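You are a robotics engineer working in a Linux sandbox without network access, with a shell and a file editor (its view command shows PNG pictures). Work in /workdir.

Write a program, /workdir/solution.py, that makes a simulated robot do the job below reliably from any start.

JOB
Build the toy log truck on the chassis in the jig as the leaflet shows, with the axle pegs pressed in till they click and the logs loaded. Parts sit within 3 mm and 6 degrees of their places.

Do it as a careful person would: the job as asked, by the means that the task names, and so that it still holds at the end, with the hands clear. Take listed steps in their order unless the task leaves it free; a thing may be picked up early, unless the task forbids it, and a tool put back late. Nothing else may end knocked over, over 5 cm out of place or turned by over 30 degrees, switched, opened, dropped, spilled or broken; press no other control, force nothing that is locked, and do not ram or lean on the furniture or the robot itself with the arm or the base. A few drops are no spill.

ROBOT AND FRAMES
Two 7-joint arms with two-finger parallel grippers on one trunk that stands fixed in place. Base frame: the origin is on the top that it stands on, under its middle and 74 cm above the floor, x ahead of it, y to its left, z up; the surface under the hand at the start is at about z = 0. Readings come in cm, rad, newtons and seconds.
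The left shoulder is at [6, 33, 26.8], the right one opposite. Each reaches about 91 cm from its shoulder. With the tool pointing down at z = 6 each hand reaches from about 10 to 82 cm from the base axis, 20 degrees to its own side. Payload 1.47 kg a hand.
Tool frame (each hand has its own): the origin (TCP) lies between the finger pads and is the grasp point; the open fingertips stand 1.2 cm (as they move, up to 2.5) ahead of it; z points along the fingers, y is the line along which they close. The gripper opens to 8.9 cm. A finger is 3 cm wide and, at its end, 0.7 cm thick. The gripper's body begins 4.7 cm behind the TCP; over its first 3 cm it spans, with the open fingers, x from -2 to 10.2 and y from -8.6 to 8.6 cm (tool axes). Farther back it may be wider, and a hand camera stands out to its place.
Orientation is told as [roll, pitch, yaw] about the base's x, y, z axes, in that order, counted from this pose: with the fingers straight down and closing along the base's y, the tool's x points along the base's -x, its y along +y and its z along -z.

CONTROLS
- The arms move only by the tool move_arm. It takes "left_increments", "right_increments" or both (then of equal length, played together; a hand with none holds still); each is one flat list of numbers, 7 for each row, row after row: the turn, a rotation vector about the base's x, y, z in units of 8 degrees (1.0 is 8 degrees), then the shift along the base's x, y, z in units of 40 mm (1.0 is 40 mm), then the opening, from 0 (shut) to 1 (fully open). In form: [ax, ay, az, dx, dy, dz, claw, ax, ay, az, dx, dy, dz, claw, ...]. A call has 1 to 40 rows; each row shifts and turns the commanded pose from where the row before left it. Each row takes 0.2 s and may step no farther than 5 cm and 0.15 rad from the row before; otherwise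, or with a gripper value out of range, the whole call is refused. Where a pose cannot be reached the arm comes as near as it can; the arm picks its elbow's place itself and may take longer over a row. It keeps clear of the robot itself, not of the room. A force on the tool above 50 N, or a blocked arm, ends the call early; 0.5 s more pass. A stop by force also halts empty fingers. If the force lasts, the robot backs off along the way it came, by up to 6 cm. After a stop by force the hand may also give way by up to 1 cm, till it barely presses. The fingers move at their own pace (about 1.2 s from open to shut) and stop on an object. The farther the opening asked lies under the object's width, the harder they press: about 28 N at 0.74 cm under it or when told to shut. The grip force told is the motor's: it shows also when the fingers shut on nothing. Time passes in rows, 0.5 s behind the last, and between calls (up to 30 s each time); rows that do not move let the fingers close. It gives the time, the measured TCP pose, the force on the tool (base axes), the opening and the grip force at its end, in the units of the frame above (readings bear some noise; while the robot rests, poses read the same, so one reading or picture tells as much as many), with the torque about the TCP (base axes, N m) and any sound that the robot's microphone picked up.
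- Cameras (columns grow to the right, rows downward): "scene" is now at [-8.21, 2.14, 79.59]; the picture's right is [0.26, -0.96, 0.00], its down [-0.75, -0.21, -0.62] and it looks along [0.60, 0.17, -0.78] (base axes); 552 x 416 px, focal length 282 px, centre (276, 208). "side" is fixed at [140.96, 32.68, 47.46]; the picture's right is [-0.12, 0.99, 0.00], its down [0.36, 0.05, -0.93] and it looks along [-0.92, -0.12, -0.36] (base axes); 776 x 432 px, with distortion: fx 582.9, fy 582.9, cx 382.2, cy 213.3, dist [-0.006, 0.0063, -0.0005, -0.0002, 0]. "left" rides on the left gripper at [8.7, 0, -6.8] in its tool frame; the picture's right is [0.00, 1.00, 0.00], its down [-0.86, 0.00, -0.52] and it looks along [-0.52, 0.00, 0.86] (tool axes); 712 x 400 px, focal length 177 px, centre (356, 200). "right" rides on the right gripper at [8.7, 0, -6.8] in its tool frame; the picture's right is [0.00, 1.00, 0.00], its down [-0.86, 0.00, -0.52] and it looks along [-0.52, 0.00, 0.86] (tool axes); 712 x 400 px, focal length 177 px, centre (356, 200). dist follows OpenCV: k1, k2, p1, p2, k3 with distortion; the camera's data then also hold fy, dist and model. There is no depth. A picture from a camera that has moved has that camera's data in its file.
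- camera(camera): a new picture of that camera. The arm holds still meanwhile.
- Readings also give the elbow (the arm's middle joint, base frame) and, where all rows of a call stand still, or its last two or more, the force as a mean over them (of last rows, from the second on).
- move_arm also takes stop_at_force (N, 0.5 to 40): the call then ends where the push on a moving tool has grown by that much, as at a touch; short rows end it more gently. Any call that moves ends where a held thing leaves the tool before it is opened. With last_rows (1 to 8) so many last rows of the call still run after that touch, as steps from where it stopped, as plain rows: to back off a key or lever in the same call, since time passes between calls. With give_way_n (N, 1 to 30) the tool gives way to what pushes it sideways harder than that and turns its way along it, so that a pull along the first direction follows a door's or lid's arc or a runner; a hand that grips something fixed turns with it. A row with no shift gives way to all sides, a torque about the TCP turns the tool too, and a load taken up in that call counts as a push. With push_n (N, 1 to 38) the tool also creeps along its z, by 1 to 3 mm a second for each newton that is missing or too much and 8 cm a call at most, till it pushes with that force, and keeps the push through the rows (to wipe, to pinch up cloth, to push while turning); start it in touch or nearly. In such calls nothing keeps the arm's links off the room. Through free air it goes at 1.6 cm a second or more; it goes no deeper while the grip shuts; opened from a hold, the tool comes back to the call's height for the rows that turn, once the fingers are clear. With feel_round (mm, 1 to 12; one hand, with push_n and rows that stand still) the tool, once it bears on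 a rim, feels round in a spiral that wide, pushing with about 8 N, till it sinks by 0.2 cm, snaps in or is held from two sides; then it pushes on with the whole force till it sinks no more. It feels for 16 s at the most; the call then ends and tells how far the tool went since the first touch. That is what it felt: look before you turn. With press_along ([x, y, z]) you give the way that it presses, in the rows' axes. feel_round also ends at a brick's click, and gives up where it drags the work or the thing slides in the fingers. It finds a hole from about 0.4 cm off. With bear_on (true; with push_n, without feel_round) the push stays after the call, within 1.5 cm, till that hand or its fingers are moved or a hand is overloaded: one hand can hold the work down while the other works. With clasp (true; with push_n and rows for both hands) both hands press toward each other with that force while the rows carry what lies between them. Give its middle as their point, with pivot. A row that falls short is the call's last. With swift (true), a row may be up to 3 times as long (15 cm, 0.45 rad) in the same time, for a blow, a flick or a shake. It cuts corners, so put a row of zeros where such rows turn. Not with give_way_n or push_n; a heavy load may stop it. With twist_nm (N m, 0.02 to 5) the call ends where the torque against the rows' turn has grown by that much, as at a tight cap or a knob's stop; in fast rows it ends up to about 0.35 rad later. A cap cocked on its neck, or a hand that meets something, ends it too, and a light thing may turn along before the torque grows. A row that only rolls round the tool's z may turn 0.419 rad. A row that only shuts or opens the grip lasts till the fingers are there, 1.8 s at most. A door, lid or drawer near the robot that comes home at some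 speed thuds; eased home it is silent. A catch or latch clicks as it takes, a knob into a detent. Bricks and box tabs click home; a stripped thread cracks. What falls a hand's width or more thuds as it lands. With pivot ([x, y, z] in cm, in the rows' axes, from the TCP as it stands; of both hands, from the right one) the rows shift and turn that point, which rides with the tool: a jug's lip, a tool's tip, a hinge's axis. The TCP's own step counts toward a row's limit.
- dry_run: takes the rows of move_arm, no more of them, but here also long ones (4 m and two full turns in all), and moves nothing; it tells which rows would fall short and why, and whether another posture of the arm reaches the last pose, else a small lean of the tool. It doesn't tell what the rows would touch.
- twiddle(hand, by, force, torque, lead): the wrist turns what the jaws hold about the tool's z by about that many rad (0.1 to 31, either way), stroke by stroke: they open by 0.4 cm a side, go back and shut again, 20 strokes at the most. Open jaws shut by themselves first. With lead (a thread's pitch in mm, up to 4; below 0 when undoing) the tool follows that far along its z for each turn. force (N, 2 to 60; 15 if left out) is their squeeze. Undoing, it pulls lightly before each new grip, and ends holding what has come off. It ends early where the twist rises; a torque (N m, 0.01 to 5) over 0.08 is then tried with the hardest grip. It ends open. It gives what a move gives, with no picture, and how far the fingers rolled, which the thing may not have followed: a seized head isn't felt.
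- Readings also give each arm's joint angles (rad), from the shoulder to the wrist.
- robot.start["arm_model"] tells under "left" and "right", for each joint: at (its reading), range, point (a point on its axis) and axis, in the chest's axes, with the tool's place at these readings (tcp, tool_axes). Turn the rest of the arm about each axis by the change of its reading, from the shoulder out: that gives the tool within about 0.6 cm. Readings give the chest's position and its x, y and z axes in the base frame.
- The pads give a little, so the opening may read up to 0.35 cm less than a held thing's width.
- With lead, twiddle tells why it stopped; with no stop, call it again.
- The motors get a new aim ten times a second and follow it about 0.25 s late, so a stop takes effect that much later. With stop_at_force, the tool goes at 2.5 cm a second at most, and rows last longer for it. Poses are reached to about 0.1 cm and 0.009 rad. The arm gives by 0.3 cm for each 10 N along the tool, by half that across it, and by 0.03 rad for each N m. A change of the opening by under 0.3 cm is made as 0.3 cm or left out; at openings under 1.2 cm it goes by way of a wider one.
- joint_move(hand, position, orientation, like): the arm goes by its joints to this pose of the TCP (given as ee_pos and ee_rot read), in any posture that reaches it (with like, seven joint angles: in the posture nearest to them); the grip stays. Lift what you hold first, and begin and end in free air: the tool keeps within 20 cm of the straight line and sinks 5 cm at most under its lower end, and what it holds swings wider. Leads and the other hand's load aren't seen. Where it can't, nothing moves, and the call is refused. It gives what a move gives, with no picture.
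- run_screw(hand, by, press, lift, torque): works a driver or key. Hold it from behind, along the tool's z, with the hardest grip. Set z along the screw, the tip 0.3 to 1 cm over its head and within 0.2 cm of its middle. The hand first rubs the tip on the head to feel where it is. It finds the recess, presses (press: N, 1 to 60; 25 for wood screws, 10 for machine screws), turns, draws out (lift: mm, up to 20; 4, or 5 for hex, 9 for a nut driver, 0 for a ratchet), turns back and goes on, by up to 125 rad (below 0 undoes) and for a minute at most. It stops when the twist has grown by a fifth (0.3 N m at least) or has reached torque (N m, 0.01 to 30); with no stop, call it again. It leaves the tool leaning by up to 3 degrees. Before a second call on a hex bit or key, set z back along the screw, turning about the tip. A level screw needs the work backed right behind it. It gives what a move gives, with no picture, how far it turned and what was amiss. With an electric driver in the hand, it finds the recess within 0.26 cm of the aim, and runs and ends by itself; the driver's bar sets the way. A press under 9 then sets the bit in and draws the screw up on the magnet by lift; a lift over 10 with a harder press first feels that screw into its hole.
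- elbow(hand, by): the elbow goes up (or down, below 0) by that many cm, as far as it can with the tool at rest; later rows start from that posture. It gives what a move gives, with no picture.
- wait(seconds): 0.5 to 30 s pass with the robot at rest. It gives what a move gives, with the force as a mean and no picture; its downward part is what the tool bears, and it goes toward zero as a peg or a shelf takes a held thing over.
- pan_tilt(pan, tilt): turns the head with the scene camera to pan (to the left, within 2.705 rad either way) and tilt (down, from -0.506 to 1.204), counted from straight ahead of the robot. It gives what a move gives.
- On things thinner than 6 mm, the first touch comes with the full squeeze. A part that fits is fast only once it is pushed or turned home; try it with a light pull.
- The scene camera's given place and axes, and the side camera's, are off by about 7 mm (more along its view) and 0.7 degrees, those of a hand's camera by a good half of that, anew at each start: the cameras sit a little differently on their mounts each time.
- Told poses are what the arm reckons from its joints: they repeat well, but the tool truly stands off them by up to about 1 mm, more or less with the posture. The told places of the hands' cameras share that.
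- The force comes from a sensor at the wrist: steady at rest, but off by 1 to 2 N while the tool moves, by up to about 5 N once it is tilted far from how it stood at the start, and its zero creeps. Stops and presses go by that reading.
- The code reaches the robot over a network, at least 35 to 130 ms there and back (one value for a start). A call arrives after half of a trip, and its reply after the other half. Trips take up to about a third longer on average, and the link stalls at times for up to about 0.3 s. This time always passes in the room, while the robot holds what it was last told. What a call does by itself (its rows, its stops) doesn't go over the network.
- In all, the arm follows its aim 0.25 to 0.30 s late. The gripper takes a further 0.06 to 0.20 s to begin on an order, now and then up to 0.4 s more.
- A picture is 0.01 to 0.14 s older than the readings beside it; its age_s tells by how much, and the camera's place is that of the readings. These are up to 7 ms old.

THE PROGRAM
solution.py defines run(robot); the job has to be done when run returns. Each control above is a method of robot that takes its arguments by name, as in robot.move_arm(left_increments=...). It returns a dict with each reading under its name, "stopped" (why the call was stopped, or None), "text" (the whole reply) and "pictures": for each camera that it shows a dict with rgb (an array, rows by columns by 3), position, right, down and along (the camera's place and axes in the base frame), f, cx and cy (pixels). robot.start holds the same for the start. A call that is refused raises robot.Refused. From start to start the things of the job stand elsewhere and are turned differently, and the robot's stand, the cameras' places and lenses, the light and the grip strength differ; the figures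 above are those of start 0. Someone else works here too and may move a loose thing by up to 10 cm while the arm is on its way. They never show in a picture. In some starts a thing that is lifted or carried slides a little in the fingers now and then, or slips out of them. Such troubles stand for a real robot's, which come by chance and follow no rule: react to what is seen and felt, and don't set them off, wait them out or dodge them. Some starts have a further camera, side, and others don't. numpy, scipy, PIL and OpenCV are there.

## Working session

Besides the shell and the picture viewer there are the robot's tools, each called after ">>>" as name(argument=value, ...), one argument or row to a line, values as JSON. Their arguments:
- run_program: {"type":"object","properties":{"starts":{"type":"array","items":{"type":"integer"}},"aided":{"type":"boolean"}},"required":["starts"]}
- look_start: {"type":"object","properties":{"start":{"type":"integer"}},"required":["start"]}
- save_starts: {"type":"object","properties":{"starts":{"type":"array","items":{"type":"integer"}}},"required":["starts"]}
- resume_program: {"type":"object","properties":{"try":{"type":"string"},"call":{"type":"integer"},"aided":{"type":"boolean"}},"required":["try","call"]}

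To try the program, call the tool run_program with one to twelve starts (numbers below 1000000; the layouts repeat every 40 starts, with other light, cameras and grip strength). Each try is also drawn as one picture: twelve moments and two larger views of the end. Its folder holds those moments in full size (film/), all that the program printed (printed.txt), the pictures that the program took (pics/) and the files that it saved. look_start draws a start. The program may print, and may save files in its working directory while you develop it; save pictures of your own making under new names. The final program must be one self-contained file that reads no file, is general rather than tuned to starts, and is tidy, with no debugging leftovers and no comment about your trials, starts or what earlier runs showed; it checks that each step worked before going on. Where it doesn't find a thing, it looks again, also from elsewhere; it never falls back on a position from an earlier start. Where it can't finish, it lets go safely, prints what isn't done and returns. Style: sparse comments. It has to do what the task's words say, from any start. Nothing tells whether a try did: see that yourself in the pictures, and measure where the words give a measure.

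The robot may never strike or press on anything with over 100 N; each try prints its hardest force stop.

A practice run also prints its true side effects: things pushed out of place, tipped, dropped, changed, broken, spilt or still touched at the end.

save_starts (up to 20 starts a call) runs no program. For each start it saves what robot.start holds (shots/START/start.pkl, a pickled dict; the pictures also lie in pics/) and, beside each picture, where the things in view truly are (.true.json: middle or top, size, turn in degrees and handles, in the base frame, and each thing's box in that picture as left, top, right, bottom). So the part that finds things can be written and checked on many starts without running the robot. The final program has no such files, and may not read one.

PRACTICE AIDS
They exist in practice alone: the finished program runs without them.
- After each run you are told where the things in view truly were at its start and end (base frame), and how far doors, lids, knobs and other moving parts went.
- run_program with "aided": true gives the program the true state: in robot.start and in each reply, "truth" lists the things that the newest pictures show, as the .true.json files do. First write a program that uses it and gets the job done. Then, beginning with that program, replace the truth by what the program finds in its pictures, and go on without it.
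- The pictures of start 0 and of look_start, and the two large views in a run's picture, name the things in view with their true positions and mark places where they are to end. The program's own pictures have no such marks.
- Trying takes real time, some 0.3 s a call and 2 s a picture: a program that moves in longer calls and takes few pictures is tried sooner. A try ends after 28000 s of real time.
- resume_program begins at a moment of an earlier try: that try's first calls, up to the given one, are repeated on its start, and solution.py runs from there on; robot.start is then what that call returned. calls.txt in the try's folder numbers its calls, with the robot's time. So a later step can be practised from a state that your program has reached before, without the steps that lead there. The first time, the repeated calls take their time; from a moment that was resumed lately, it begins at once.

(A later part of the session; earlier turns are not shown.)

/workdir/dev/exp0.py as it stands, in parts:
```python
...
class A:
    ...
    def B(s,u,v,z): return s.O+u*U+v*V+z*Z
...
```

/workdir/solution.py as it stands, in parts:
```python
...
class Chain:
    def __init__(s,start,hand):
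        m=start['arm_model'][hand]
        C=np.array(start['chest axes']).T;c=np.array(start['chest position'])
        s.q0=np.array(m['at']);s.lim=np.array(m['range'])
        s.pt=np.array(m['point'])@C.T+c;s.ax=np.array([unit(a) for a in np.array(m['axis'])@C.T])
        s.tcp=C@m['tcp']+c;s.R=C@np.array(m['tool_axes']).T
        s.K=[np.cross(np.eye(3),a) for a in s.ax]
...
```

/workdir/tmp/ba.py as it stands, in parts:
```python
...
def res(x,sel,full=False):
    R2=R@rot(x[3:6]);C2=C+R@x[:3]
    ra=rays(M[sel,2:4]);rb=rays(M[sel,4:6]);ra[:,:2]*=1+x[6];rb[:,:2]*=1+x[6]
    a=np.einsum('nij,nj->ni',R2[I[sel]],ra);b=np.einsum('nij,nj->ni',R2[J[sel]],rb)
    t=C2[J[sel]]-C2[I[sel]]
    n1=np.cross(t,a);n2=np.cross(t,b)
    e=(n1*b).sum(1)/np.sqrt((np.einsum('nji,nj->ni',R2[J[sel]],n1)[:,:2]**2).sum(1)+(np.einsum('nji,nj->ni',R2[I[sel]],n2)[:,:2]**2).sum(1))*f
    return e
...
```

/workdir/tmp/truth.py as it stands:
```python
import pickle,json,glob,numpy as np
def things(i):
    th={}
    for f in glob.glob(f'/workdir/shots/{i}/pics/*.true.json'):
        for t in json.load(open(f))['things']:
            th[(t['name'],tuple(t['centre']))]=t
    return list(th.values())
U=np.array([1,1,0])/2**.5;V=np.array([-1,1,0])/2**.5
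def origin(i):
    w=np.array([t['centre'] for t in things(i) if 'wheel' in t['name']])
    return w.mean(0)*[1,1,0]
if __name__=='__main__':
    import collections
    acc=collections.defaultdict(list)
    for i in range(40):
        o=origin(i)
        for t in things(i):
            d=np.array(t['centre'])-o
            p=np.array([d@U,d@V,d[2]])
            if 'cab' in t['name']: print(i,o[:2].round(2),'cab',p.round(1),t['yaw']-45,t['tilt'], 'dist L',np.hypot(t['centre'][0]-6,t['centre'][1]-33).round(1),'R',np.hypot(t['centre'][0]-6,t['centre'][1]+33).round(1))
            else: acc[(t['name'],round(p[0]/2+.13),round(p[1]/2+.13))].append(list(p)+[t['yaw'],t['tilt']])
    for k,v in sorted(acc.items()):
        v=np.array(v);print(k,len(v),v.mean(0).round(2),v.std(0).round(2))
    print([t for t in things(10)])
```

View /workdir/tmp/f.png

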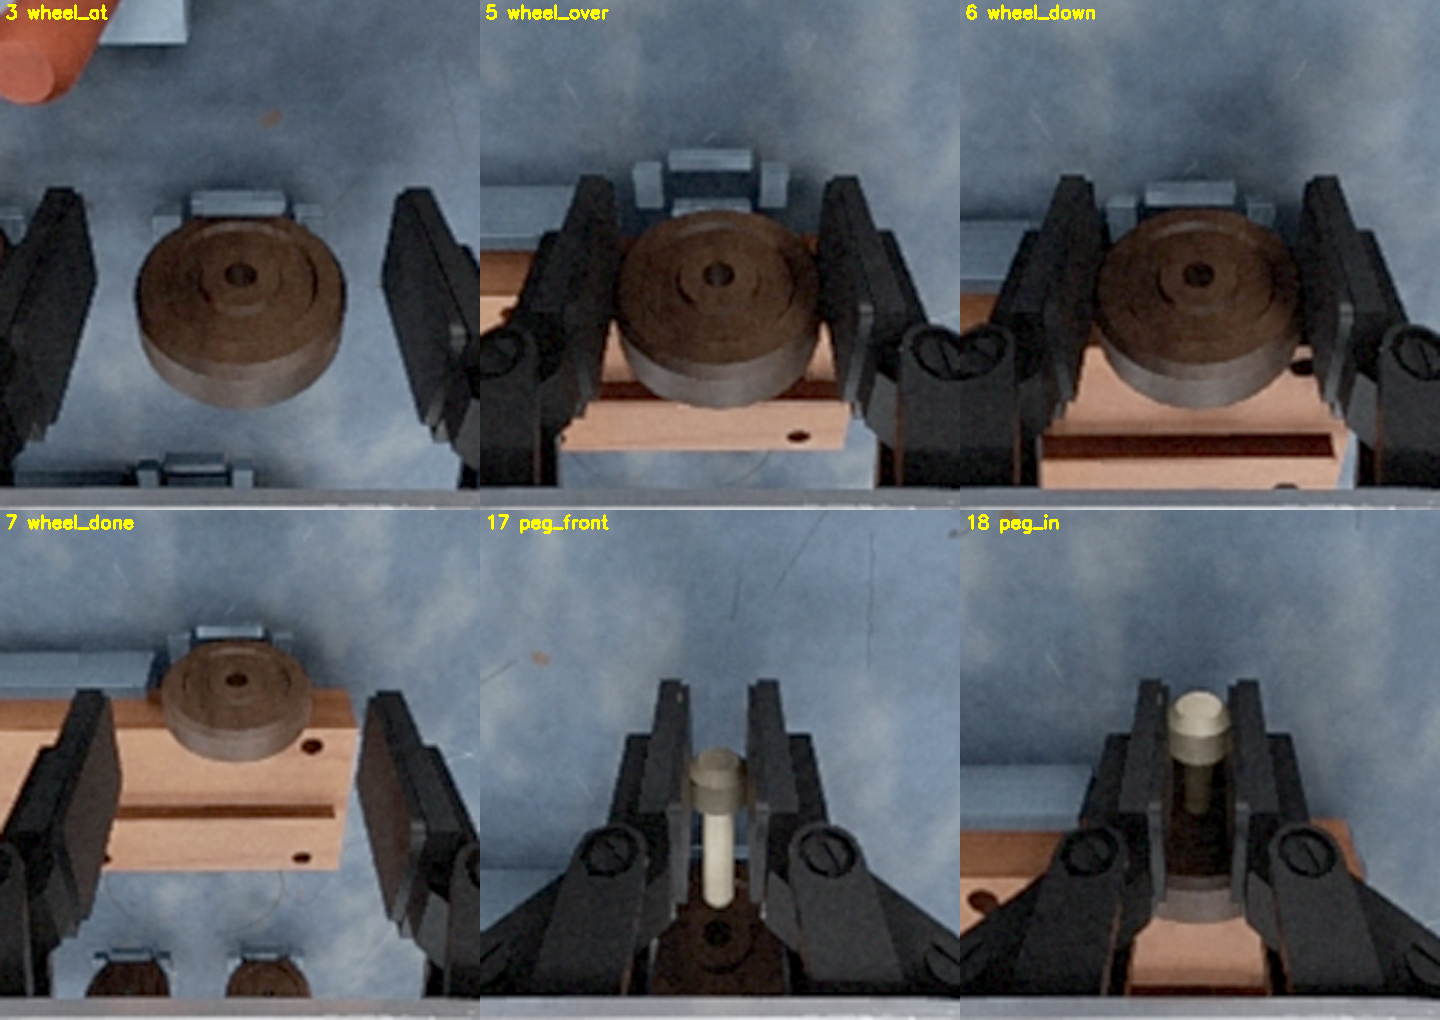

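```bash
cd /workdir
cat > dev/a_geom.py <<'E'
import itertools

import cv2
import numpy as np
from scipy.optimize import least_squares
from scipy.spatial.transform import Rotation

X, Y, Z = np.eye(3)
inv = np.linalg.inv
norm = np.linalg.norm


# ---------------------------------------------------------------- poses (4 x 4, cm)

def unit(v):
    v = np.asarray(v, float)
    return v / np.maximum(norm(v, axis=-1, keepdims=True), 1e-12)


def rot(vector):
    return Rotation.from_rotvec(vector).as_matrix()


def rotvec(matrix):
    return Rotation.from_matrix(matrix[:3, :3]).as_rotvec()


def pose(place=(0, 0, 0), turn=np.eye(3)):
    T = np.eye(4)
    T[:3, :3], T[:3, 3] = turn, place
    return T


def about(axis, degrees):
    return rot(np.radians(degrees) * np.asarray(axis, float))


def apply(T, points):
    return np.asarray(points, float) @ T[:3, :3].T + T[:3, 3]


def shifted(T, by):
    return pose(T[:3, 3] + by, T[:3, :3])


def nudged(T, step):
    return pose(T[:3, 3] + step[:3], rot(step[3:6]) @ T[:3, :3])


def offset(T, origin):
    return np.r_[T[:3, 3] - origin[:3, 3], rotvec(T[:3, :3] @ origin[:3, :3].T)]


def turn_onto(a, b):
    axis = np.cross(a, b)
    return rot(unit(axis) * np.arctan2(norm(axis), np.dot(a, b)))


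def angle(a, b):
    return np.degrees(np.arccos(np.clip(np.dot(unit(a), unit(b)), -1, 1)))


def hand_axes(heading, lean=0.0):
    """Tool axes with the camera toward `heading` and the fingers leaning that way by `lean`."""
    return about(Z, heading) @ about(Y, -lean) @ np.diag([1.0, -1.0, -1.0])

E
cat > dev/b_model.py <<'E'

# ---------------------------------------------------------------- shapes of the kit

PAINT = {'table': (165, 168, 178), 'board': (78, 102, 130), 'jig': (112, 140, 168),
         'chassis': (205, 138, 100), 'hole': (28, 18, 14), 'wheel': (92, 66, 54),
         'peg': (222, 210, 188), 'stake': (182, 76, 56), 'log': (186, 160, 128),
         'cab': (208, 190, 160), 'finger': (30, 30, 32), 'hand': (190, 190, 195)}
PAINTS = list(PAINT)


def box(paint, xs, ys, zs):
    low, high = np.sort([xs, ys, zs], axis=1).T
    return [(False, pose((low + high) / 2), (high - low) / 2, PAINTS.index(paint))]


def turned(paint, outline, at=np.eye(4)):
    """A turned part along z; the outline is a list of (height, radius)."""
    return [(True, at @ pose(Z * (z0 + z1) / 2), np.array([r0, r1, (z1 - z0) / 2]), PAINTS.index(paint))
            for (z0, r0), (z1, r1) in zip(outline, outline[1:]) if z1 > z0]


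def spot(paint, radius, place, facing):
    return turned(paint, [(-0.01, radius), (0.01, radius)], along(place, facing))


def along(place, axis):
    axis = unit(axis)
    return pose(place, turn_onto(Z, axis) if axis[2] > -0.999 else about(X, 180))


def placed(shape, T):
    return [(round_, T @ own, size, paint) for round_, own, size, paint in shape]


def cradle(x, y):
    shape = []
    for s in (-1, 1):
        shape += box('jig', (x + s * 1.45, x + s * 2.05), (y - 0.7, y + 0.7), (1.4, 1.85))
        shape += box('jig', (x - 1.2, x + 1.2), (y + s * 0.7, y + s * 1.1), (1.4, 1.9))
    return shape


# The jig's frame: origin on the bench under the chassis's middle, x toward the cab.
BOARD, DECK, AXLE = 1.4, 5.3, 3.9
BOARD_X, BOARD_Y = (-17.5, 14.5), (-36.0, 34.0)
SIDES = (-1, 1)
CHASSIS = box('chassis', (-10.5, 10.5), (-3.8, 3.8), (3.1, DECK))
CHASSIS += box('chassis', (-10.0, 0.0), (-0.15, 0.15), (DECK, DECK + 0.6))
for _x in (4.2, 8.2):
    CHASSIS += turned('peg', [(DECK, 0.35), (6.5, 0.35), (6.7, 0.2)], pose((_x, 0, 0)))
for _x, _s in itertools.product((-9, -1), SIDES):
    CHASSIS += spot('hole', 0.4, (_x, 3 * _s, DECK), Z)
JIG = CHASSIS + box('board', BOARD_X, BOARD_Y, (0, BOARD))
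JIG += box('jig', (-7.0, 1.5), (-32.5, -24.0), (BOARD, 2.8))
for _s in SIDES:
    JIG += box('jig', (-3.2, 3.2), (3.85 * _s, 4.35 * _s), (BOARD, 4.0))
    JIG += box('jig', (10.55 * _s, 11.05 * _s), (-2.0, 2.0), (BOARD, 4.0))
    for _x in (6.5, 11.5):
        JIG += box('jig', (_x - 0.85, _x + 0.85), (15.8 * _s, 18.6 * _s), (BOARD, 3.0))
    for _x, _y in ((-6.4, 4.5), (6.4, 4.5), (-8, 17.9), (0, 17.9)):
        JIG += cradle(_x, _y * _s)

WHEEL = turned('wheel', [(-0.6, 2.3), (-0.4, 2.5), (0.4, 2.5), (0.6, 2.3)])
WHEEL += turned('wheel', [(0.6, 0.9), (0.8, 0.9)]) + spot('hole', 0.4, 0.8 * Z, Z) + spot('hole', 0.4, -0.6 * Z, Z)
PEG = turned('peg', [(-3.5, 0.2), (-3.3, 0.35), (0, 0.35), (0, 0.75), (0.7, 0.75), (1.0, 0.55)])
STAKE = turned('stake', [(-1.2, 0.2), (-1.0, 0.35), (0, 0.35), (0, 0.6), (4.0, 0.6), (4.2, 0.45)])
LOG = turned('log', [(-5.7, 1.1), (5.7, 1.1)])
CAB = box('cab', (-3.9, 3.9), (-2.5, 2.5), (0, 3.0)) + box('cab', (-3.9, 0.3), (-2.5, 2.5), (3.0, 5.8))
for _s in SIDES:
    CAB += spot('hole', 1.0, (-1.8, 2.5 * _s, 4.2), Y) + spot('stake', 0.5, (3.9, 1.4 * _s, 1.7), X)


def finger_reach(width):
    """How far the fingertips stand ahead of the TCP at this opening."""
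    return np.sqrt(5.5 ** 2 - (width / 2 - 0.9) ** 2) - 3.0


def gripper(width):
    tip = finger_reach(width)
    shape = box('hand', (-2.0, 3.9), (-4.5, 4.5), (-12, -5.4))
    for s in SIDES:
        y = s * width / 2
        shape += box('finger', (-1.5, 1.5), (y, y + 0.7 * s), (tip - 4.2, tip))
        shape += box('finger', (-1.5, 1.5), (y + 0.7 * s, y + 1.2 * s), (tip - 4.2, tip - 1.8))
        shape += box('finger', (-1.7, 1.7), (y + 0.4 * s, y + 3.0 * s), (-6.5, tip - 4.0))
    return shape

E
cat > dev/c_vision.py <<'E'

# ---------------------------------------------------------------- seeing

def tone(rgb):
    """Log colour in which light and shade count for less than hue."""
    r, g, b = np.moveaxis(np.log(np.maximum(rgb, 0) + 10.0), -1, 0)
    return np.stack([(r + g + b) / 4, r - b, 1.5 * (g - (r + b) / 2)], -1)


class View:
    def __init__(self, picture, mount=np.eye(4)):
        axes = np.column_stack([picture['right'], picture['down'], picture['along']])
        self.told = pose(picture['position'], Rotation.from_matrix(axes).as_matrix())
        self.eye = self.told @ mount
        self.rgb = np.ascontiguousarray(picture['rgb'], np.float32)
        self.f = np.array([picture['f'], picture.get('fy', picture['f'])], float)
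        self.centre = np.array([picture['cx'], picture['cy']], float) - 0.5
        self.size = np.array(self.rgb.shape[1::-1])

    def project(self, points):
        local = (points - self.eye[:3, 3]) @ self.eye[:3, :3]
        depth = local[..., 2]
        return local[..., :2] / np.maximum(depth, 0.1)[..., None] * self.f + self.centre, depth

    def rays(self, pixels):
        flat = (pixels - self.centre) / self.f
        return np.concatenate([flat, np.ones_like(flat[..., :1])], -1) @ self.eye[:3, :3].T

    def shows(self, pixels, depth, margin=2):
        return (depth > 1) & (pixels > margin).all(-1) & (pixels < self.size - 1 - margin).all(-1)

    def sample(self, pixels, image=None):
        pixels = pixels.astype(np.float32)
        return cv2.remap(self.rgb if image is None else image, pixels[..., 0], pixels[..., 1],
                         cv2.INTER_LINEAR, borderMode=cv2.BORDER_REPLICATE)


def hit_box(o, d, size):
    d = np.where(np.abs(d) < 1e-9, 1e-9, d)
    near, far = -o / d - size / np.abs(d), -o / d + size / np.abs(d)
    t = near.max(1)
    return np.where((t < far.min(1)) & (t > 0), t, np.inf), -np.eye(3)[near.argmax(1)] * np.sign(d)


def hit_cone(o, d, size):
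    r0, r1, half = size
    slope = (r1 - r0) / (2 * half)
    r = (r0 + r1) / 2 + slope * o[2]
    a = d[:, 0] ** 2 + d[:, 1] ** 2 - (slope * d[:, 2]) ** 2
    b = d[:, :2] @ o[:2] - r * slope * d[:, 2]
    root = b * b - a * (o[:2] @ o[:2] - r * r)
    t = (-b - np.sqrt(np.abs(root))) / np.where(np.abs(a) < 1e-12, 1e-12, a)
    p = o + t[:, None] * d
    t = np.where((root > 0) & (np.abs(p[:, 2]) <= half) & (t > 0), t, np.inf)
    normal = unit(np.column_stack([unit(p[:, :2]), np.full(len(p), -slope)]))
    if abs(o[2]) > half:
        end = np.sign(o[2])
        cap = (end * half - o[2]) / np.where(np.abs(d[:, 2]) < 1e-9, 1e-9, d[:, 2])
        on = (cap > 0) & (norm(o[:2] + cap[:, None] * d[:, :2], axis=1) <= (r1 if end > 0 else r0))
        t[on], normal[on] = cap[on], end * Z
    return t, normal


def cast(solids, origin, rays):
    """Depth, paint and surface normal of the first thing that each ray meets."""
    depth = np.where(rays[:, 2] < -1e-3, -origin[2] / np.minimum(rays[:, 2], -1e-3), 1e4)
    paint, normal = np.zeros(len(rays), int), np.tile(Z, (len(rays), 1))
    ways = unit(rays)
    for round_, T, size, own in solids:
        to = T[:3, 3] - origin
        near = np.flatnonzero(to @ to - (ways @ to) ** 2 < size @ size)
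        if len(near):
            t, n = (hit_cone if round_ else hit_box)(-to @ T[:3, :3], rays[near] @ T[:3, :3], size)
            first = t < depth[near]
            near = near[first]
            depth[near], paint[near], normal[near] = t[first], own, n[first] @ T[:3, :3].T
    return depth, paint, normal


def looks(paint, normal):
    return np.array(list(PAINT.values()), float)[paint] * (0.68 + 0.32 * normal[:, 2:])


def outlines(solids, view, spacing):
    """Points and tangents along the edges and silhouettes of some solids."""
    points, tangents = [], []
    for round_, T, size, _ in solids:
        eye = (view.eye[:3, 3] - T[:3, 3]) @ T[:3, :3]
        step = spacing * max(norm(eye), 8.0) / view.f[0]
        lines, own, ways = [], [], []
        if round_:
            r0, r1, half = size
            for r, z in ((r0, -half), (r1, half))[int(half < 0.02):]:
                a = np.linspace(0, 2 * np.pi, max(10, int(2 * np.pi * r / step)), endpoint=False)
                own.append(np.column_stack([r * np.cos(a), r * np.sin(a), np.full(len(a), z)]))
                ways.append(np.column_stack([-np.sin(a), np.cos(a), 0 * a]))
            ratio = ((r0 + r1) / 2 + (r1 - r0) / (2 * half) * eye[2]) / max(norm(eye[:2]), 1e-6)
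            if abs(ratio) < 1 and half > 0.02:
                for a in np.arctan2(eye[1], eye[0]) + np.arccos(ratio) * np.array(SIDES):
                    out = np.array([np.cos(a), np.sin(a), 0])
                    lines.append((r0 * out - half * Z, r1 * out + half * Z))
        else:
            for k, a, b in itertools.product(range(3), SIDES, SIDES):
                corner = np.roll([1.0, a, b], k) * size
                if (eye * np.sign(corner) > size)[np.arange(3) != k].any():
                    lines.append((corner - 2 * size[k] * np.eye(3)[k], corner))
        for a, b in lines:
            n = max(1, int(norm(b - a) / step))
            own.append(a + np.outer((np.arange(n) + 0.5) / n, b - a))
            ways.append(np.tile(unit(b - a), (n, 1)))
        if own:
            points.append(apply(T, np.vstack(own)))
            tangents.append(np.vstack(ways) @ T[:3, :3].T)
    return np.vstack(points), np.vstack(tangents)


class Edges:
    """The edges of `solids` that a view should show, and where its picture has them."""

    def __init__(self, view, solids, others, reach, spacing=2.5, on_fingers=False):
        points, tangents = outlines(solids, view, spacing)
        pixels, depth = view.project(points)
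        way = view.project(points + 0.01 * tangents)[0] - pixels
        keep = view.shows(pixels, depth) & (norm(way, axis=1) * depth > 0.002 * view.f[0])
        points, pixels, depth = points[keep], pixels[keep], depth[keep]
        across = unit(way[keep])[:, ::-1] * (1, -1)
        rays = view.rays(np.vstack([pixels + s * across for s in (-1.3, 1.3, -0.1, 0.1, -3.0, 3.0)]))
        far, paint, normal = (a.reshape(6, len(points), *a.shape[1:])
                              for a in cast(solids + others, view.eye[:3, 3], rays))
        near, wide, close = (tone(looks(paint[k + 1], normal[k + 1])) - tone(looks(paint[k], normal[k]))
                             for k in (0, 4, 2))
        keep = (norm(near, axis=1) > 0.13) & (far[2:4].min(0) > depth - 0.15)
        keep &= ((unit(near) * unit(close)).sum(1) > 0.7) & (norm(close, axis=1) > 0.5 * norm(near, axis=1))
        if not on_fingers:
            keep &= (paint < PAINTS.index('finger')).all(0)
        self.view, self.points, self.pixels, self.across = view, points[keep], pixels[keep], across[keep]
        self.shift = self.weight = np.zeros(0)
        if keep.any():
            self.search(near[keep], reach)
            self.weight *= np.where((unit(near) * unit(wide)).sum(1)[keep] > 0.7, 1.0, 0.4)

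    def search(self, contrast, reach):
        steps = np.arange(-2 * reach - 6, 2 * reach + 7) / 2
        line = self.pixels[:, None] + steps[:, None] * self.across[:, None]
        side = self.across[:, None, ::-1] * (0.8, -0.8)
        colour = sum(self.view.sample(line + s * side) for s in (-1, 0, 1)) / 3
        tones = tone(colour)
        rise = tones[:, 4:] - tones[:, :-4]
        match = (rise * unit(contrast)[:, None]).sum(-1)
        match *= np.clip(match / (norm(rise, axis=-1) + 1e-6), 0, 1)
        match = (match / norm(contrast, axis=1)[:, None])[:, 4:-4]
        score = np.tanh(match) * np.exp(-0.5 * (steps[6:-6] / (0.9 * reach + 0.5)) ** 2)
        rows, best = np.arange(len(score))[:, None], score.argmax(1)[:, None]
        self.weight = np.clip((match[rows, best][:, 0] - 0.15) / 0.35, 0, 1)
        at = best + 6
        for _ in range(2):
            part = colour[rows, at + np.arange(-4, 5)]
            slope = (np.diff(part, axis=1) * unit(part[:, -2] - part[:, 1])[:, None]).sum(-1)
            slope = np.maximum(slope - 0.3 * slope.max(1, keepdims=True), 0) + 1e-6
            middle = at[:, 0] + slope @ (np.arange(8) - 3.5) / slope.sum(1)
            at = np.clip(np.round(middle).astype(int), 4, len(steps) - 5)[:, None]
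        self.shift = steps[0] + middle / 2

    def terms(self, motion, centre):
        """Residuals (px) after moving the points by `motion`, and their slopes by shift and turn."""
        points = apply(motion, self.points)
        pixels, depth = self.view.project(points)
        residual = self.shift - ((pixels - self.pixels) * self.across).sum(1)
        pull = np.column_stack([self.across * self.view.f, -((pixels - self.view.centre) * self.across).sum(1)])
        pull = pull / np.maximum(depth, 0.1)[:, None] @ self.view.eye[:3, :3].T
        return residual, np.hstack([pull, np.cross(points - centre, pull)])


def belief(shift, turn, axes=np.eye(3)):
    """Information matrix for spreads of shift (cm) and turn (degrees) along some axes."""
    spread = np.r_[np.ones(3) * shift, np.radians(np.ones(3) * turn)]
    both = np.kron(np.eye(2), axes[:3, :3])
    return both @ np.diag(spread ** -2.0) @ both.T


def fit(shape, T, scenes, prior, reaches=(4, 2, 1.5), spacing=2.5, held=False, guess=None):
    """Pose of a shape in (view, other solids) pairs, and the share of its edges found there."""
    expected, T = T, T if guess is None else guess
    support = 0.0
    for reach in reaches:
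        start = T
        found = [Edges(view, placed(shape, T), others, reach, spacing, held) for view, others in scenes]
        weight = np.concatenate([e.weight for e in found])
        if len(weight) < 6:
            return T, 0.0
        for scale in np.geomspace(reach, max(0.4, reach / 4), 5):
            residual, slopes = map(np.concatenate, zip(*[e.terms(T @ inv(start), T[:3, 3]) for e in found]))
            w = weight / (1 + (residual / scale) ** 2) ** 2 * 1.5 / max(1.0, scale) ** 2
            T = nudged(T, np.linalg.solve(slopes.T * w @ slopes + prior,
                                          slopes.T @ (w * residual) - prior @ offset(T, expected)))
        support = np.mean(np.minimum(1, 2.5 * weight) * np.exp(-(residual / 1.2) ** 4))
    return T, support

E
cat > tmp/lib.py <<'E'
import sys,glob,pickle,time
for f in sorted(glob.glob('/workdir/dev/[a-e]_*.py')): exec(compile(open(f).read(),f,'exec'))
np.set_printoptions(precision=3,suppress=True,linewidth=170)
NOM=pose((8.64,0,-6.86),np.array([[0,-.8557,-.5174],[1,0,0],[0,-.5174,.8557]]));NOM[:3,:3]=Rotation.from_matrix(NOM[:3,:3]).as_matrix()
def draw(view,es,box=None,s=3,gam=.7):
    x0,y0,x1,y1=box or (0,0,*view.size)
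    im=cv2.resize(view.rgb[y0:y1,x0:x1,::-1].astype('u1'),None,fx=s,fy=s,interpolation=cv2.INTER_CUBIC)
    im=(255*(im/255.)**gam).astype('u1')
    for e in es:
        for p,n,d,w in zip(e.pixels,e.across,e.shift,e.weight):
            a=(p-[x0,y0]+.5)*s-.5;b=a+n*d*s
            if w>.1: cv2.line(im,tuple((a*16).astype(int)),tuple((b*16).astype(int)),(0,255,255),1,cv2.LINE_AA,4)
            cv2.circle(im,tuple((a*16).astype(int)),14,(0,255,0) if w>.1 else (0,0,255),-1,cv2.LINE_AA,4)
    return im
def sheet(ims,cols,name='/workdir/tmp/f.png'):
    h=max(i.shape[0] for i in ims);w=max(i.shape[1] for i in ims)
    ims=[cv2.copyMakeBorder(i,0,h-i.shape[0],0,w-i.shape[1],0) for i in ims]
    while len(ims)%cols: ims.append(ims[0]*0)
    cv2.imwrite(name,np.vstack([np.hstack(ims[k:k+cols]) for k in range(0,len(ims),cols)]))
E
cat > tmp/m1.py <<'E'
exec(open('/workdir/tmp/lib.py').read())
log=pickle.load(open('runs/004_start3/log.pkl','rb'))
mount=pose((.368,.141,-.638),rot([.0067,0,.0063]))
J=pose(np.array([51.23,25.77,0])+4*unit([1,1,0]),about(Z,45))
views=[View(l[2],mount) for l in log]
def parts(J):
    s=[]
    for sd in SIDES:
        for x in (0,-8): s+=placed(WHEEL,J@along((x,17.9*sd,3.9),Y*sd))
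        for x in (6.5,11.5): s+=placed(PEG,J@along((x,19.1*sd,3.2),Y*sd))
    for x,y in itertools.product((0,-5.5),(-25.5,-31)): s+=placed(STAKE,J@pose((x,y,2.8)))
    for x,y in((-6.95,25.4),(-6.95,30.9),(7.55,28.4)): s+=placed(LOG,J@along((x,y,2.5),X))
    return s
if __name__=='__main__':
    v=views[4];t=time.time()
    g=placed(gripper(8.88),v.told@inv(NOM))
    e=Edges(v,placed(JIG,J)+parts(J),g,4);e2=Edges(v,g,placed(JIG,J)+parts(J),3,on_fingers=True);print(time.time()-t,len(e.shift))
    sheet([draw(v,[e,e2],(40,40,712,400),s=3)],1)
E
python3 tmp/m1.py
```

```text
0.0943446159362793 2010
```

View /workdir/tmp/f.png

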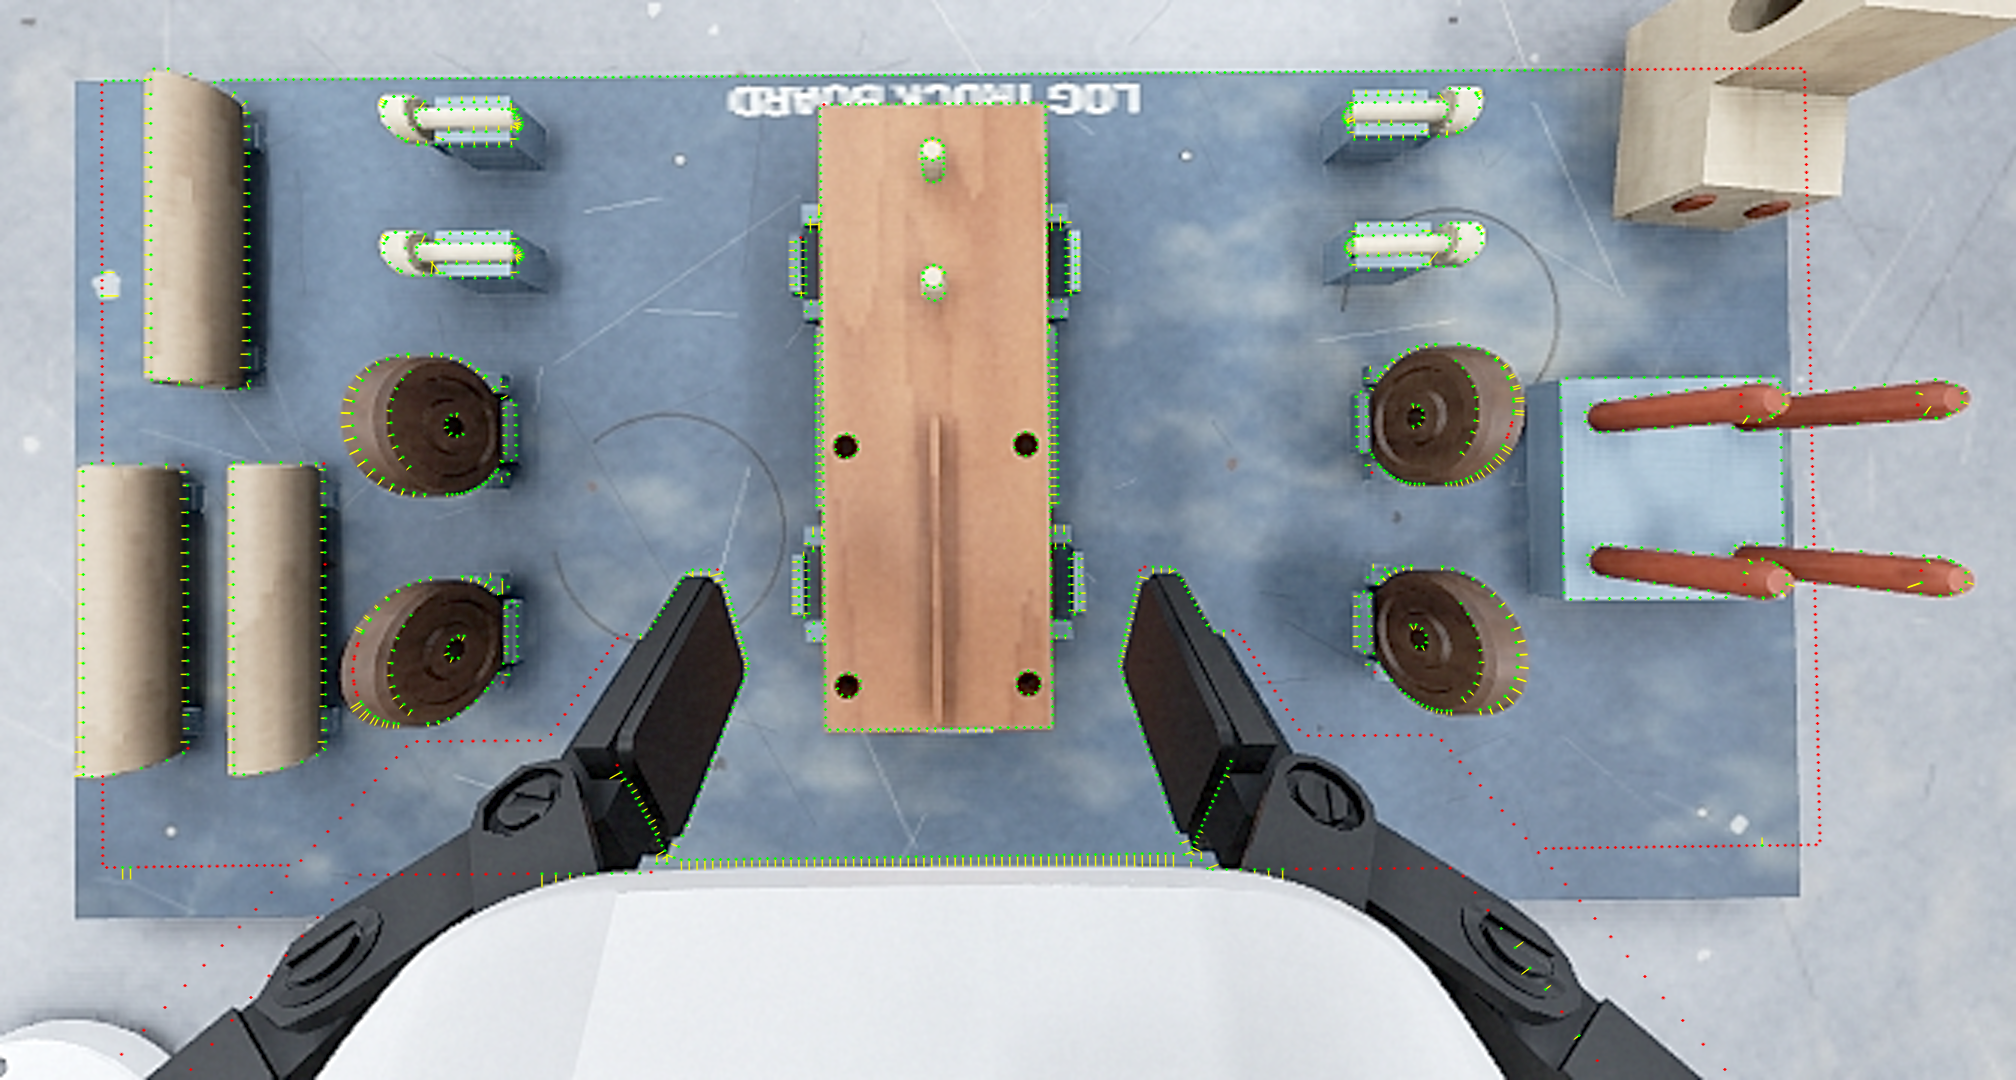

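```bash
cd /workdir; cat > tmp/pfit.py <<'E'
exec(open('/workdir/tmp/lib.py').read())
def owner(solids,pts):
    idx=np.full(len(pts),-1);loc=np.zeros_like(pts)
    for i,(rd,T,s,_) in enumerate(solids):
        l=(pts-T[:3,3])@T[:3,:3]
        if rd:
            z=l[:,2]/s[2];r=s[0]+(s[1]-s[0])*(z+1)/2
            n=np.c_[l[:,:2]/r[:,None],z];on=(np.abs(norm(n[:,:2],axis=1)-1)<1e-5)&(np.abs(z)<1+1e-5)
        else:
            n=l/s;on=((np.abs(np.abs(n)-1)<1e-5).sum(1)>=2)&(np.abs(n)<1+1e-5).all(1)
        on&=idx<0;idx[on]=i;loc[on]=n[on]
    return idx,loc
def repoint(solids,idx,loc):
    rd=np.array([s[0] for s in solids])[idx];T=np.array([s[1] for s in solids])[idx];S=np.array([s[2] for s in solids])[idx]
    l=loc*S;r=S[:,0]+(S[:,1]-S[:,0])*(loc[:,2]+1)/2
    l[rd,:2]=loc[rd,:2]*r[rd,None]
    return np.einsum('nij,nj->ni',T[:,:3,:3],l)+T[:,:3,3]
def pfit(model,P,views,others,reaches=(4,2,1.5,1.5),sig=.3,camsig=(.07,.2),fixed=(),fingers=False,spacing=1.5):
    "model(P,i)->solids in world; views' eyes get refined"
    keys=[k for k in P if k not in fixed];n=len(keys);P0=dict(P);e0=[v.eye.copy() for v in views]
    for reach in reaches:
        H=np.zeros((n+6*len(views),)*2);g=np.zeros(len(H));H[:n,:n]+=np.eye(n)/sig**2;g[:n]-=np.array([P[k]-P0[k] for k in keys])/sig**2
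        rs=[]
        for i,v in enumerate(views):
            S=model(P,i);e=Edges(v,S,others(i),reach,spacing,fingers)
            idx,loc=owner(S,e.points);ok=idx>=0
            r,Jp=e.terms(np.eye(4),v.eye[:3,3]);r,Jp,idx,loc=r[ok],Jp[ok],idx[ok],loc[ok]
            p0=repoint(S,idx,loc);Jm=np.zeros((len(r),len(H)))
            for j,k in enumerate(keys):
                Q=dict(P);Q[k]+=1e-3
                Jm[:,j]=((repoint(model(Q,i),idx,loc)-p0)*Jp[:,:3]).sum(1)/1e-3
            sl=slice(n+6*i,n+6*i+6);Jm[:,sl]=-Jp
            w=e.weight[ok]/(1+(r/(reach*.5))**2)**2
            H+=Jm.T*w@Jm;g+=Jm.T@(w*r);B=belief(*camsig);H[sl,sl]+=B;g[sl]-=B@offset(v.eye,e0[i]);rs.append(r[e.weight[ok]>.5])
        d=np.linalg.solve(H,g)
        for j,k in enumerate(keys): P[k]+=d[j]
        for i,v in enumerate(views): v.eye=nudged(v.eye,d[n+6*i:n+6*i+6])
        print(reach,np.median(np.abs(np.concatenate(rs))).round(3))
    sd=np.sqrt(np.diag(inv(H)))
    print('; '.join(f'{k} {P[k]:.3f}({sd[j]:.2f})' for j,k in enumerate(keys)))
    return np.array([offset(v.eye,e) for v,e in zip(views,e0)])
E
cat > tmp/m2.py <<'E'
exec(open('/workdir/tmp/pfit.py').read())
log=pickle.load(open('runs/004_start3/log.pkl','rb'))
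mount=pose((.368,.141,-.638),rot([.0067,0,.0063]))
J=pose(np.array([51.23,25.77,0])+4*unit([1,1,0]),about(Z,45))
views=[View(l[2],mount) for l in log[1:24]]
P=dict(jx=0,jy=0,jz=0,jr=0,L=10.5,W=3.8,top=5.3,bot=3.1,rib0=-10,rib1=0,ribw=.15,ribh=5.9,p0=4.2,p1=8.2,pr=.35,ph=6.5,pt=6.7,ptr=.2,h0=-9,h1=-1,hy=3,hr=.4,ax=6.4,az=4.0,ar=.38,
 bx0=-19.5,bx1=14.5,by=35,sx0=-7,sx1=1.5,sy0=-32.5,sy1=-24,sz=2.8,wx=3.2,wy=4.35,wz=4,ex=11.05,ey=2,vx=.85,vy0=15.8,vy1=18.6,vz=3,
 cx=6.4,cy=4.5,c0=1.45,c1=2.05,cw=.7,cz=1.85,gx=1.2,g0=.7,g1=1.1,gz=1.9,cs=17.9,
 why=18,whz=3.9,wh=.7,wh1=.5,whr=2.5,whr1=2.3,whh=.4,
 pgy=19.1,pgz=3.2,pg0=-3.5,pg1=-3.3,pgr=.35,pgr0=.2,pgR=.75,pg2=.7,pg3=1,pgR1=.55,pgx0=6.5,pgx1=11.5,
 st1=6.8,st2=7,str=.6,str1=.45,lx0=-6.95,lx1=7.55,ly0=25.4,ly1=30.9,ly2=28.4,lz=2.5,ll=5.7,lr=1.1)
def model(P,i=0):
    class p: pass
    for k,v in P.items(): setattr(p,k,v)
    S=box('chassis',(-p.L,p.L),(-p.W,p.W),(p.bot,p.top))+box('chassis',(p.rib0,p.rib1),(-p.ribw,p.ribw),(p.top,p.ribh))
    for x in (p.p0,p.p1): S+=turned('peg',[(p.top,p.pr),(p.ph,p.pr),(p.pt,p.ptr)],pose((x,0,0)))
    S+=box('board',(p.bx0,p.bx1),(-p.by,p.by),(0,1.4))+box('jig',(p.sx0,p.sx1),(p.sy0,p.sy1),(1.4,p.sz))
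    for s in SIDES:
        for x in (p.h0,p.h1): S+=spot('hole',p.hr,(x,p.hy*s,p.top),Z)
        for x in (-p.ax,p.ax): S+=spot('hole',p.ar,(x,p.W*s,p.az),Y)
        S+=box('jig',(-p.wx,p.wx),(3.82*s,p.wy*s),(1.4,p.wz))+box('jig',(10.52*s,p.ex*s),(-p.ey,p.ey),(1.4,p.wz))
        for x in (p.pgx0,p.pgx1):
            S+=box('jig',(x-p.vx,x+p.vx),(p.vy0*s,p.vy1*s),(1.4,p.vz))
            S+=turned('peg',[(p.pg0,p.pgr0),(p.pg1,p.pgr),(0,p.pgr),(0,p.pgR),(p.pg2,p.pgR),(p.pg3,p.pgR1)],along((x,p.pgy*s,p.pgz),Y*s))
        for x,y in ((-p.cx,p.cy),(p.cx,p.cy),(-8,p.cs),(0,p.cs)):
            y*=s
            for q in SIDES:
                S+=box('jig',(x+q*p.c0,x+q*p.c1),(y-p.cw,y+p.cw),(1.4,p.cz))+box('jig',(x-p.gx,x+p.gx),(y+q*p.g0,y+q*p.g1),(1.4,p.gz))
        for x in (0,-8):
            S+=placed(turned('wheel',[(-p.wh,p.whr1),(-p.wh1,p.whr),(p.wh1,p.whr),(p.wh,p.whr1)])+spot('hole',p.whh,p.wh*Z,Z)+spot('hole',p.whh,-p.wh*Z,Z),along((x,p.why*s,p.whz),Y*s))
    for x,y in itertools.product((0,-5.5),(-25.5,-31)): S+=turned('stake',[(p.sz,p.str),(p.st1,p.str),(p.st2,p.str1)],pose((x,y,0)))
    for x,y in((p.lx0,p.ly0),(p.lx0,p.ly1),(p.lx1,p.ly2)): S+=turned('log',[(-p.ll,p.lr),(p.ll,p.lr)],along((x,y,p.lz),X))
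    return placed(S,J@pose((p.jx,p.jy,p.jz),rot(Z*p.jr/30)))
off=pfit(model,P,views,lambda i:placed(gripper(8.88),views[i].told@inv(NOM)),reaches=(4,3,2,1.5,1.5),spacing=2)
print(off.std(0),off.mean(0))
pickle.dump((P,[v.eye for v in views]),open('tmp/m2.pkl','wb'))
ims=[]
for i,b in ((8,(200,170,440,260)),(11,(240,130,480,220)),(12,(280,170,520,260)),(22,(280,60,520,260))):
    v=views[i];ims.append(draw(v,[Edges(v,model(P),placed(gripper(8.88),v.told@inv(NOM)),2)],b,s=4))
sheet(ims[:2]+ims[2:],2)
E
time python3 tmp/m2.py
```

```text
4 0.65
3 0.205
2 0.151
1.5 0.14
1.5 0.134
jx -0.066(0.02); jy 0.014(0.02); jz 0.123(0.02); jr -0.011(0.02); L 10.510(0.01); W 3.808(0.00); top 5.237(0.01); bot 3.040(0.01); rib0 -9.942(0.03); rib1 0.019(0.02); ribw 0.127(0.01); ribh 5.909(0.01); p0 4.267(0.01); p1 8.258(0.01); pr 0.329(0.01); ph 6.408(0.01); pt 6.513(0.12); ptr 0.131(0.22); h0 -8.953(0.01); h1 -0.964(0.01); hy 3.029(0.01); hr 0.395(0.01); ax 6.388(0.03); az 3.996(0.03); ar 0.346(0.02); bx0 -19.454(0.01); bx1 14.489(0.01); by 34.956(0.01); sx0 -6.962(0.01); sx1 1.525(0.01); sy0 -32.453(0.01); sy1 -23.970(0.01); sz 2.734(0.01); wx 3.193(0.04); wy 4.362(0.01); wz 3.594(0.01); ex 11.409(0.01); ey 1.970(0.02); vx 0.841(0.00); vy0 15.794(0.01); vy1 18.566(0.01); vz 3.223(0.01); cx 6.469(0.01); cy 4.592(0.01); c0 1.363(0.01); c1 2.167(0.01); cw 0.707(0.01); cz 1.862(0.01); gx 1.208(0.01); g0 0.758(0.01); g1 1.202(0.00); gz 1.909(0.01); cs 17.984(0.01); why 17.979(0.00); whz 3.949(0.01); wh 0.701(0.00); wh1 0.497(0.01); whr 2.483(0.00); whr1 2.285(0.00); whh 0.361(0.01); pgy 18.987(0.01); pgz 3.261(0.01); pg0 -3.398(0.01); pg1 -3.230(0.01); pgr 0.332(0.00); pgr0 0.178(0.01); pgR 0.724(0.01); pg2 0.874(0.01); pg3 1.105(0.01); pgR1 0.490(0.02); pgx0 6.532(0.00); pgx1 11.522(0.00); st1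 6.711(0.01); st2 7.015(0.02); str 0.586(0.00); str1 0.397(0.02); lx0 -6.914(0.01); lx1 7.554(0.01); ly0 25.398(0.01); ly1 30.883(0.01); ly2 28.386(0.01); lz 2.566(0.01); ll 5.615(0.01); lr 1.091(0.00)
[0.023 0.028 0.017 0.001 0.001 0.001] [ 0.     0.    -0.     0.001  0.001 -0.   ]
real	0m33.851s
user	0m45.496s
sys	0m0.184s
```

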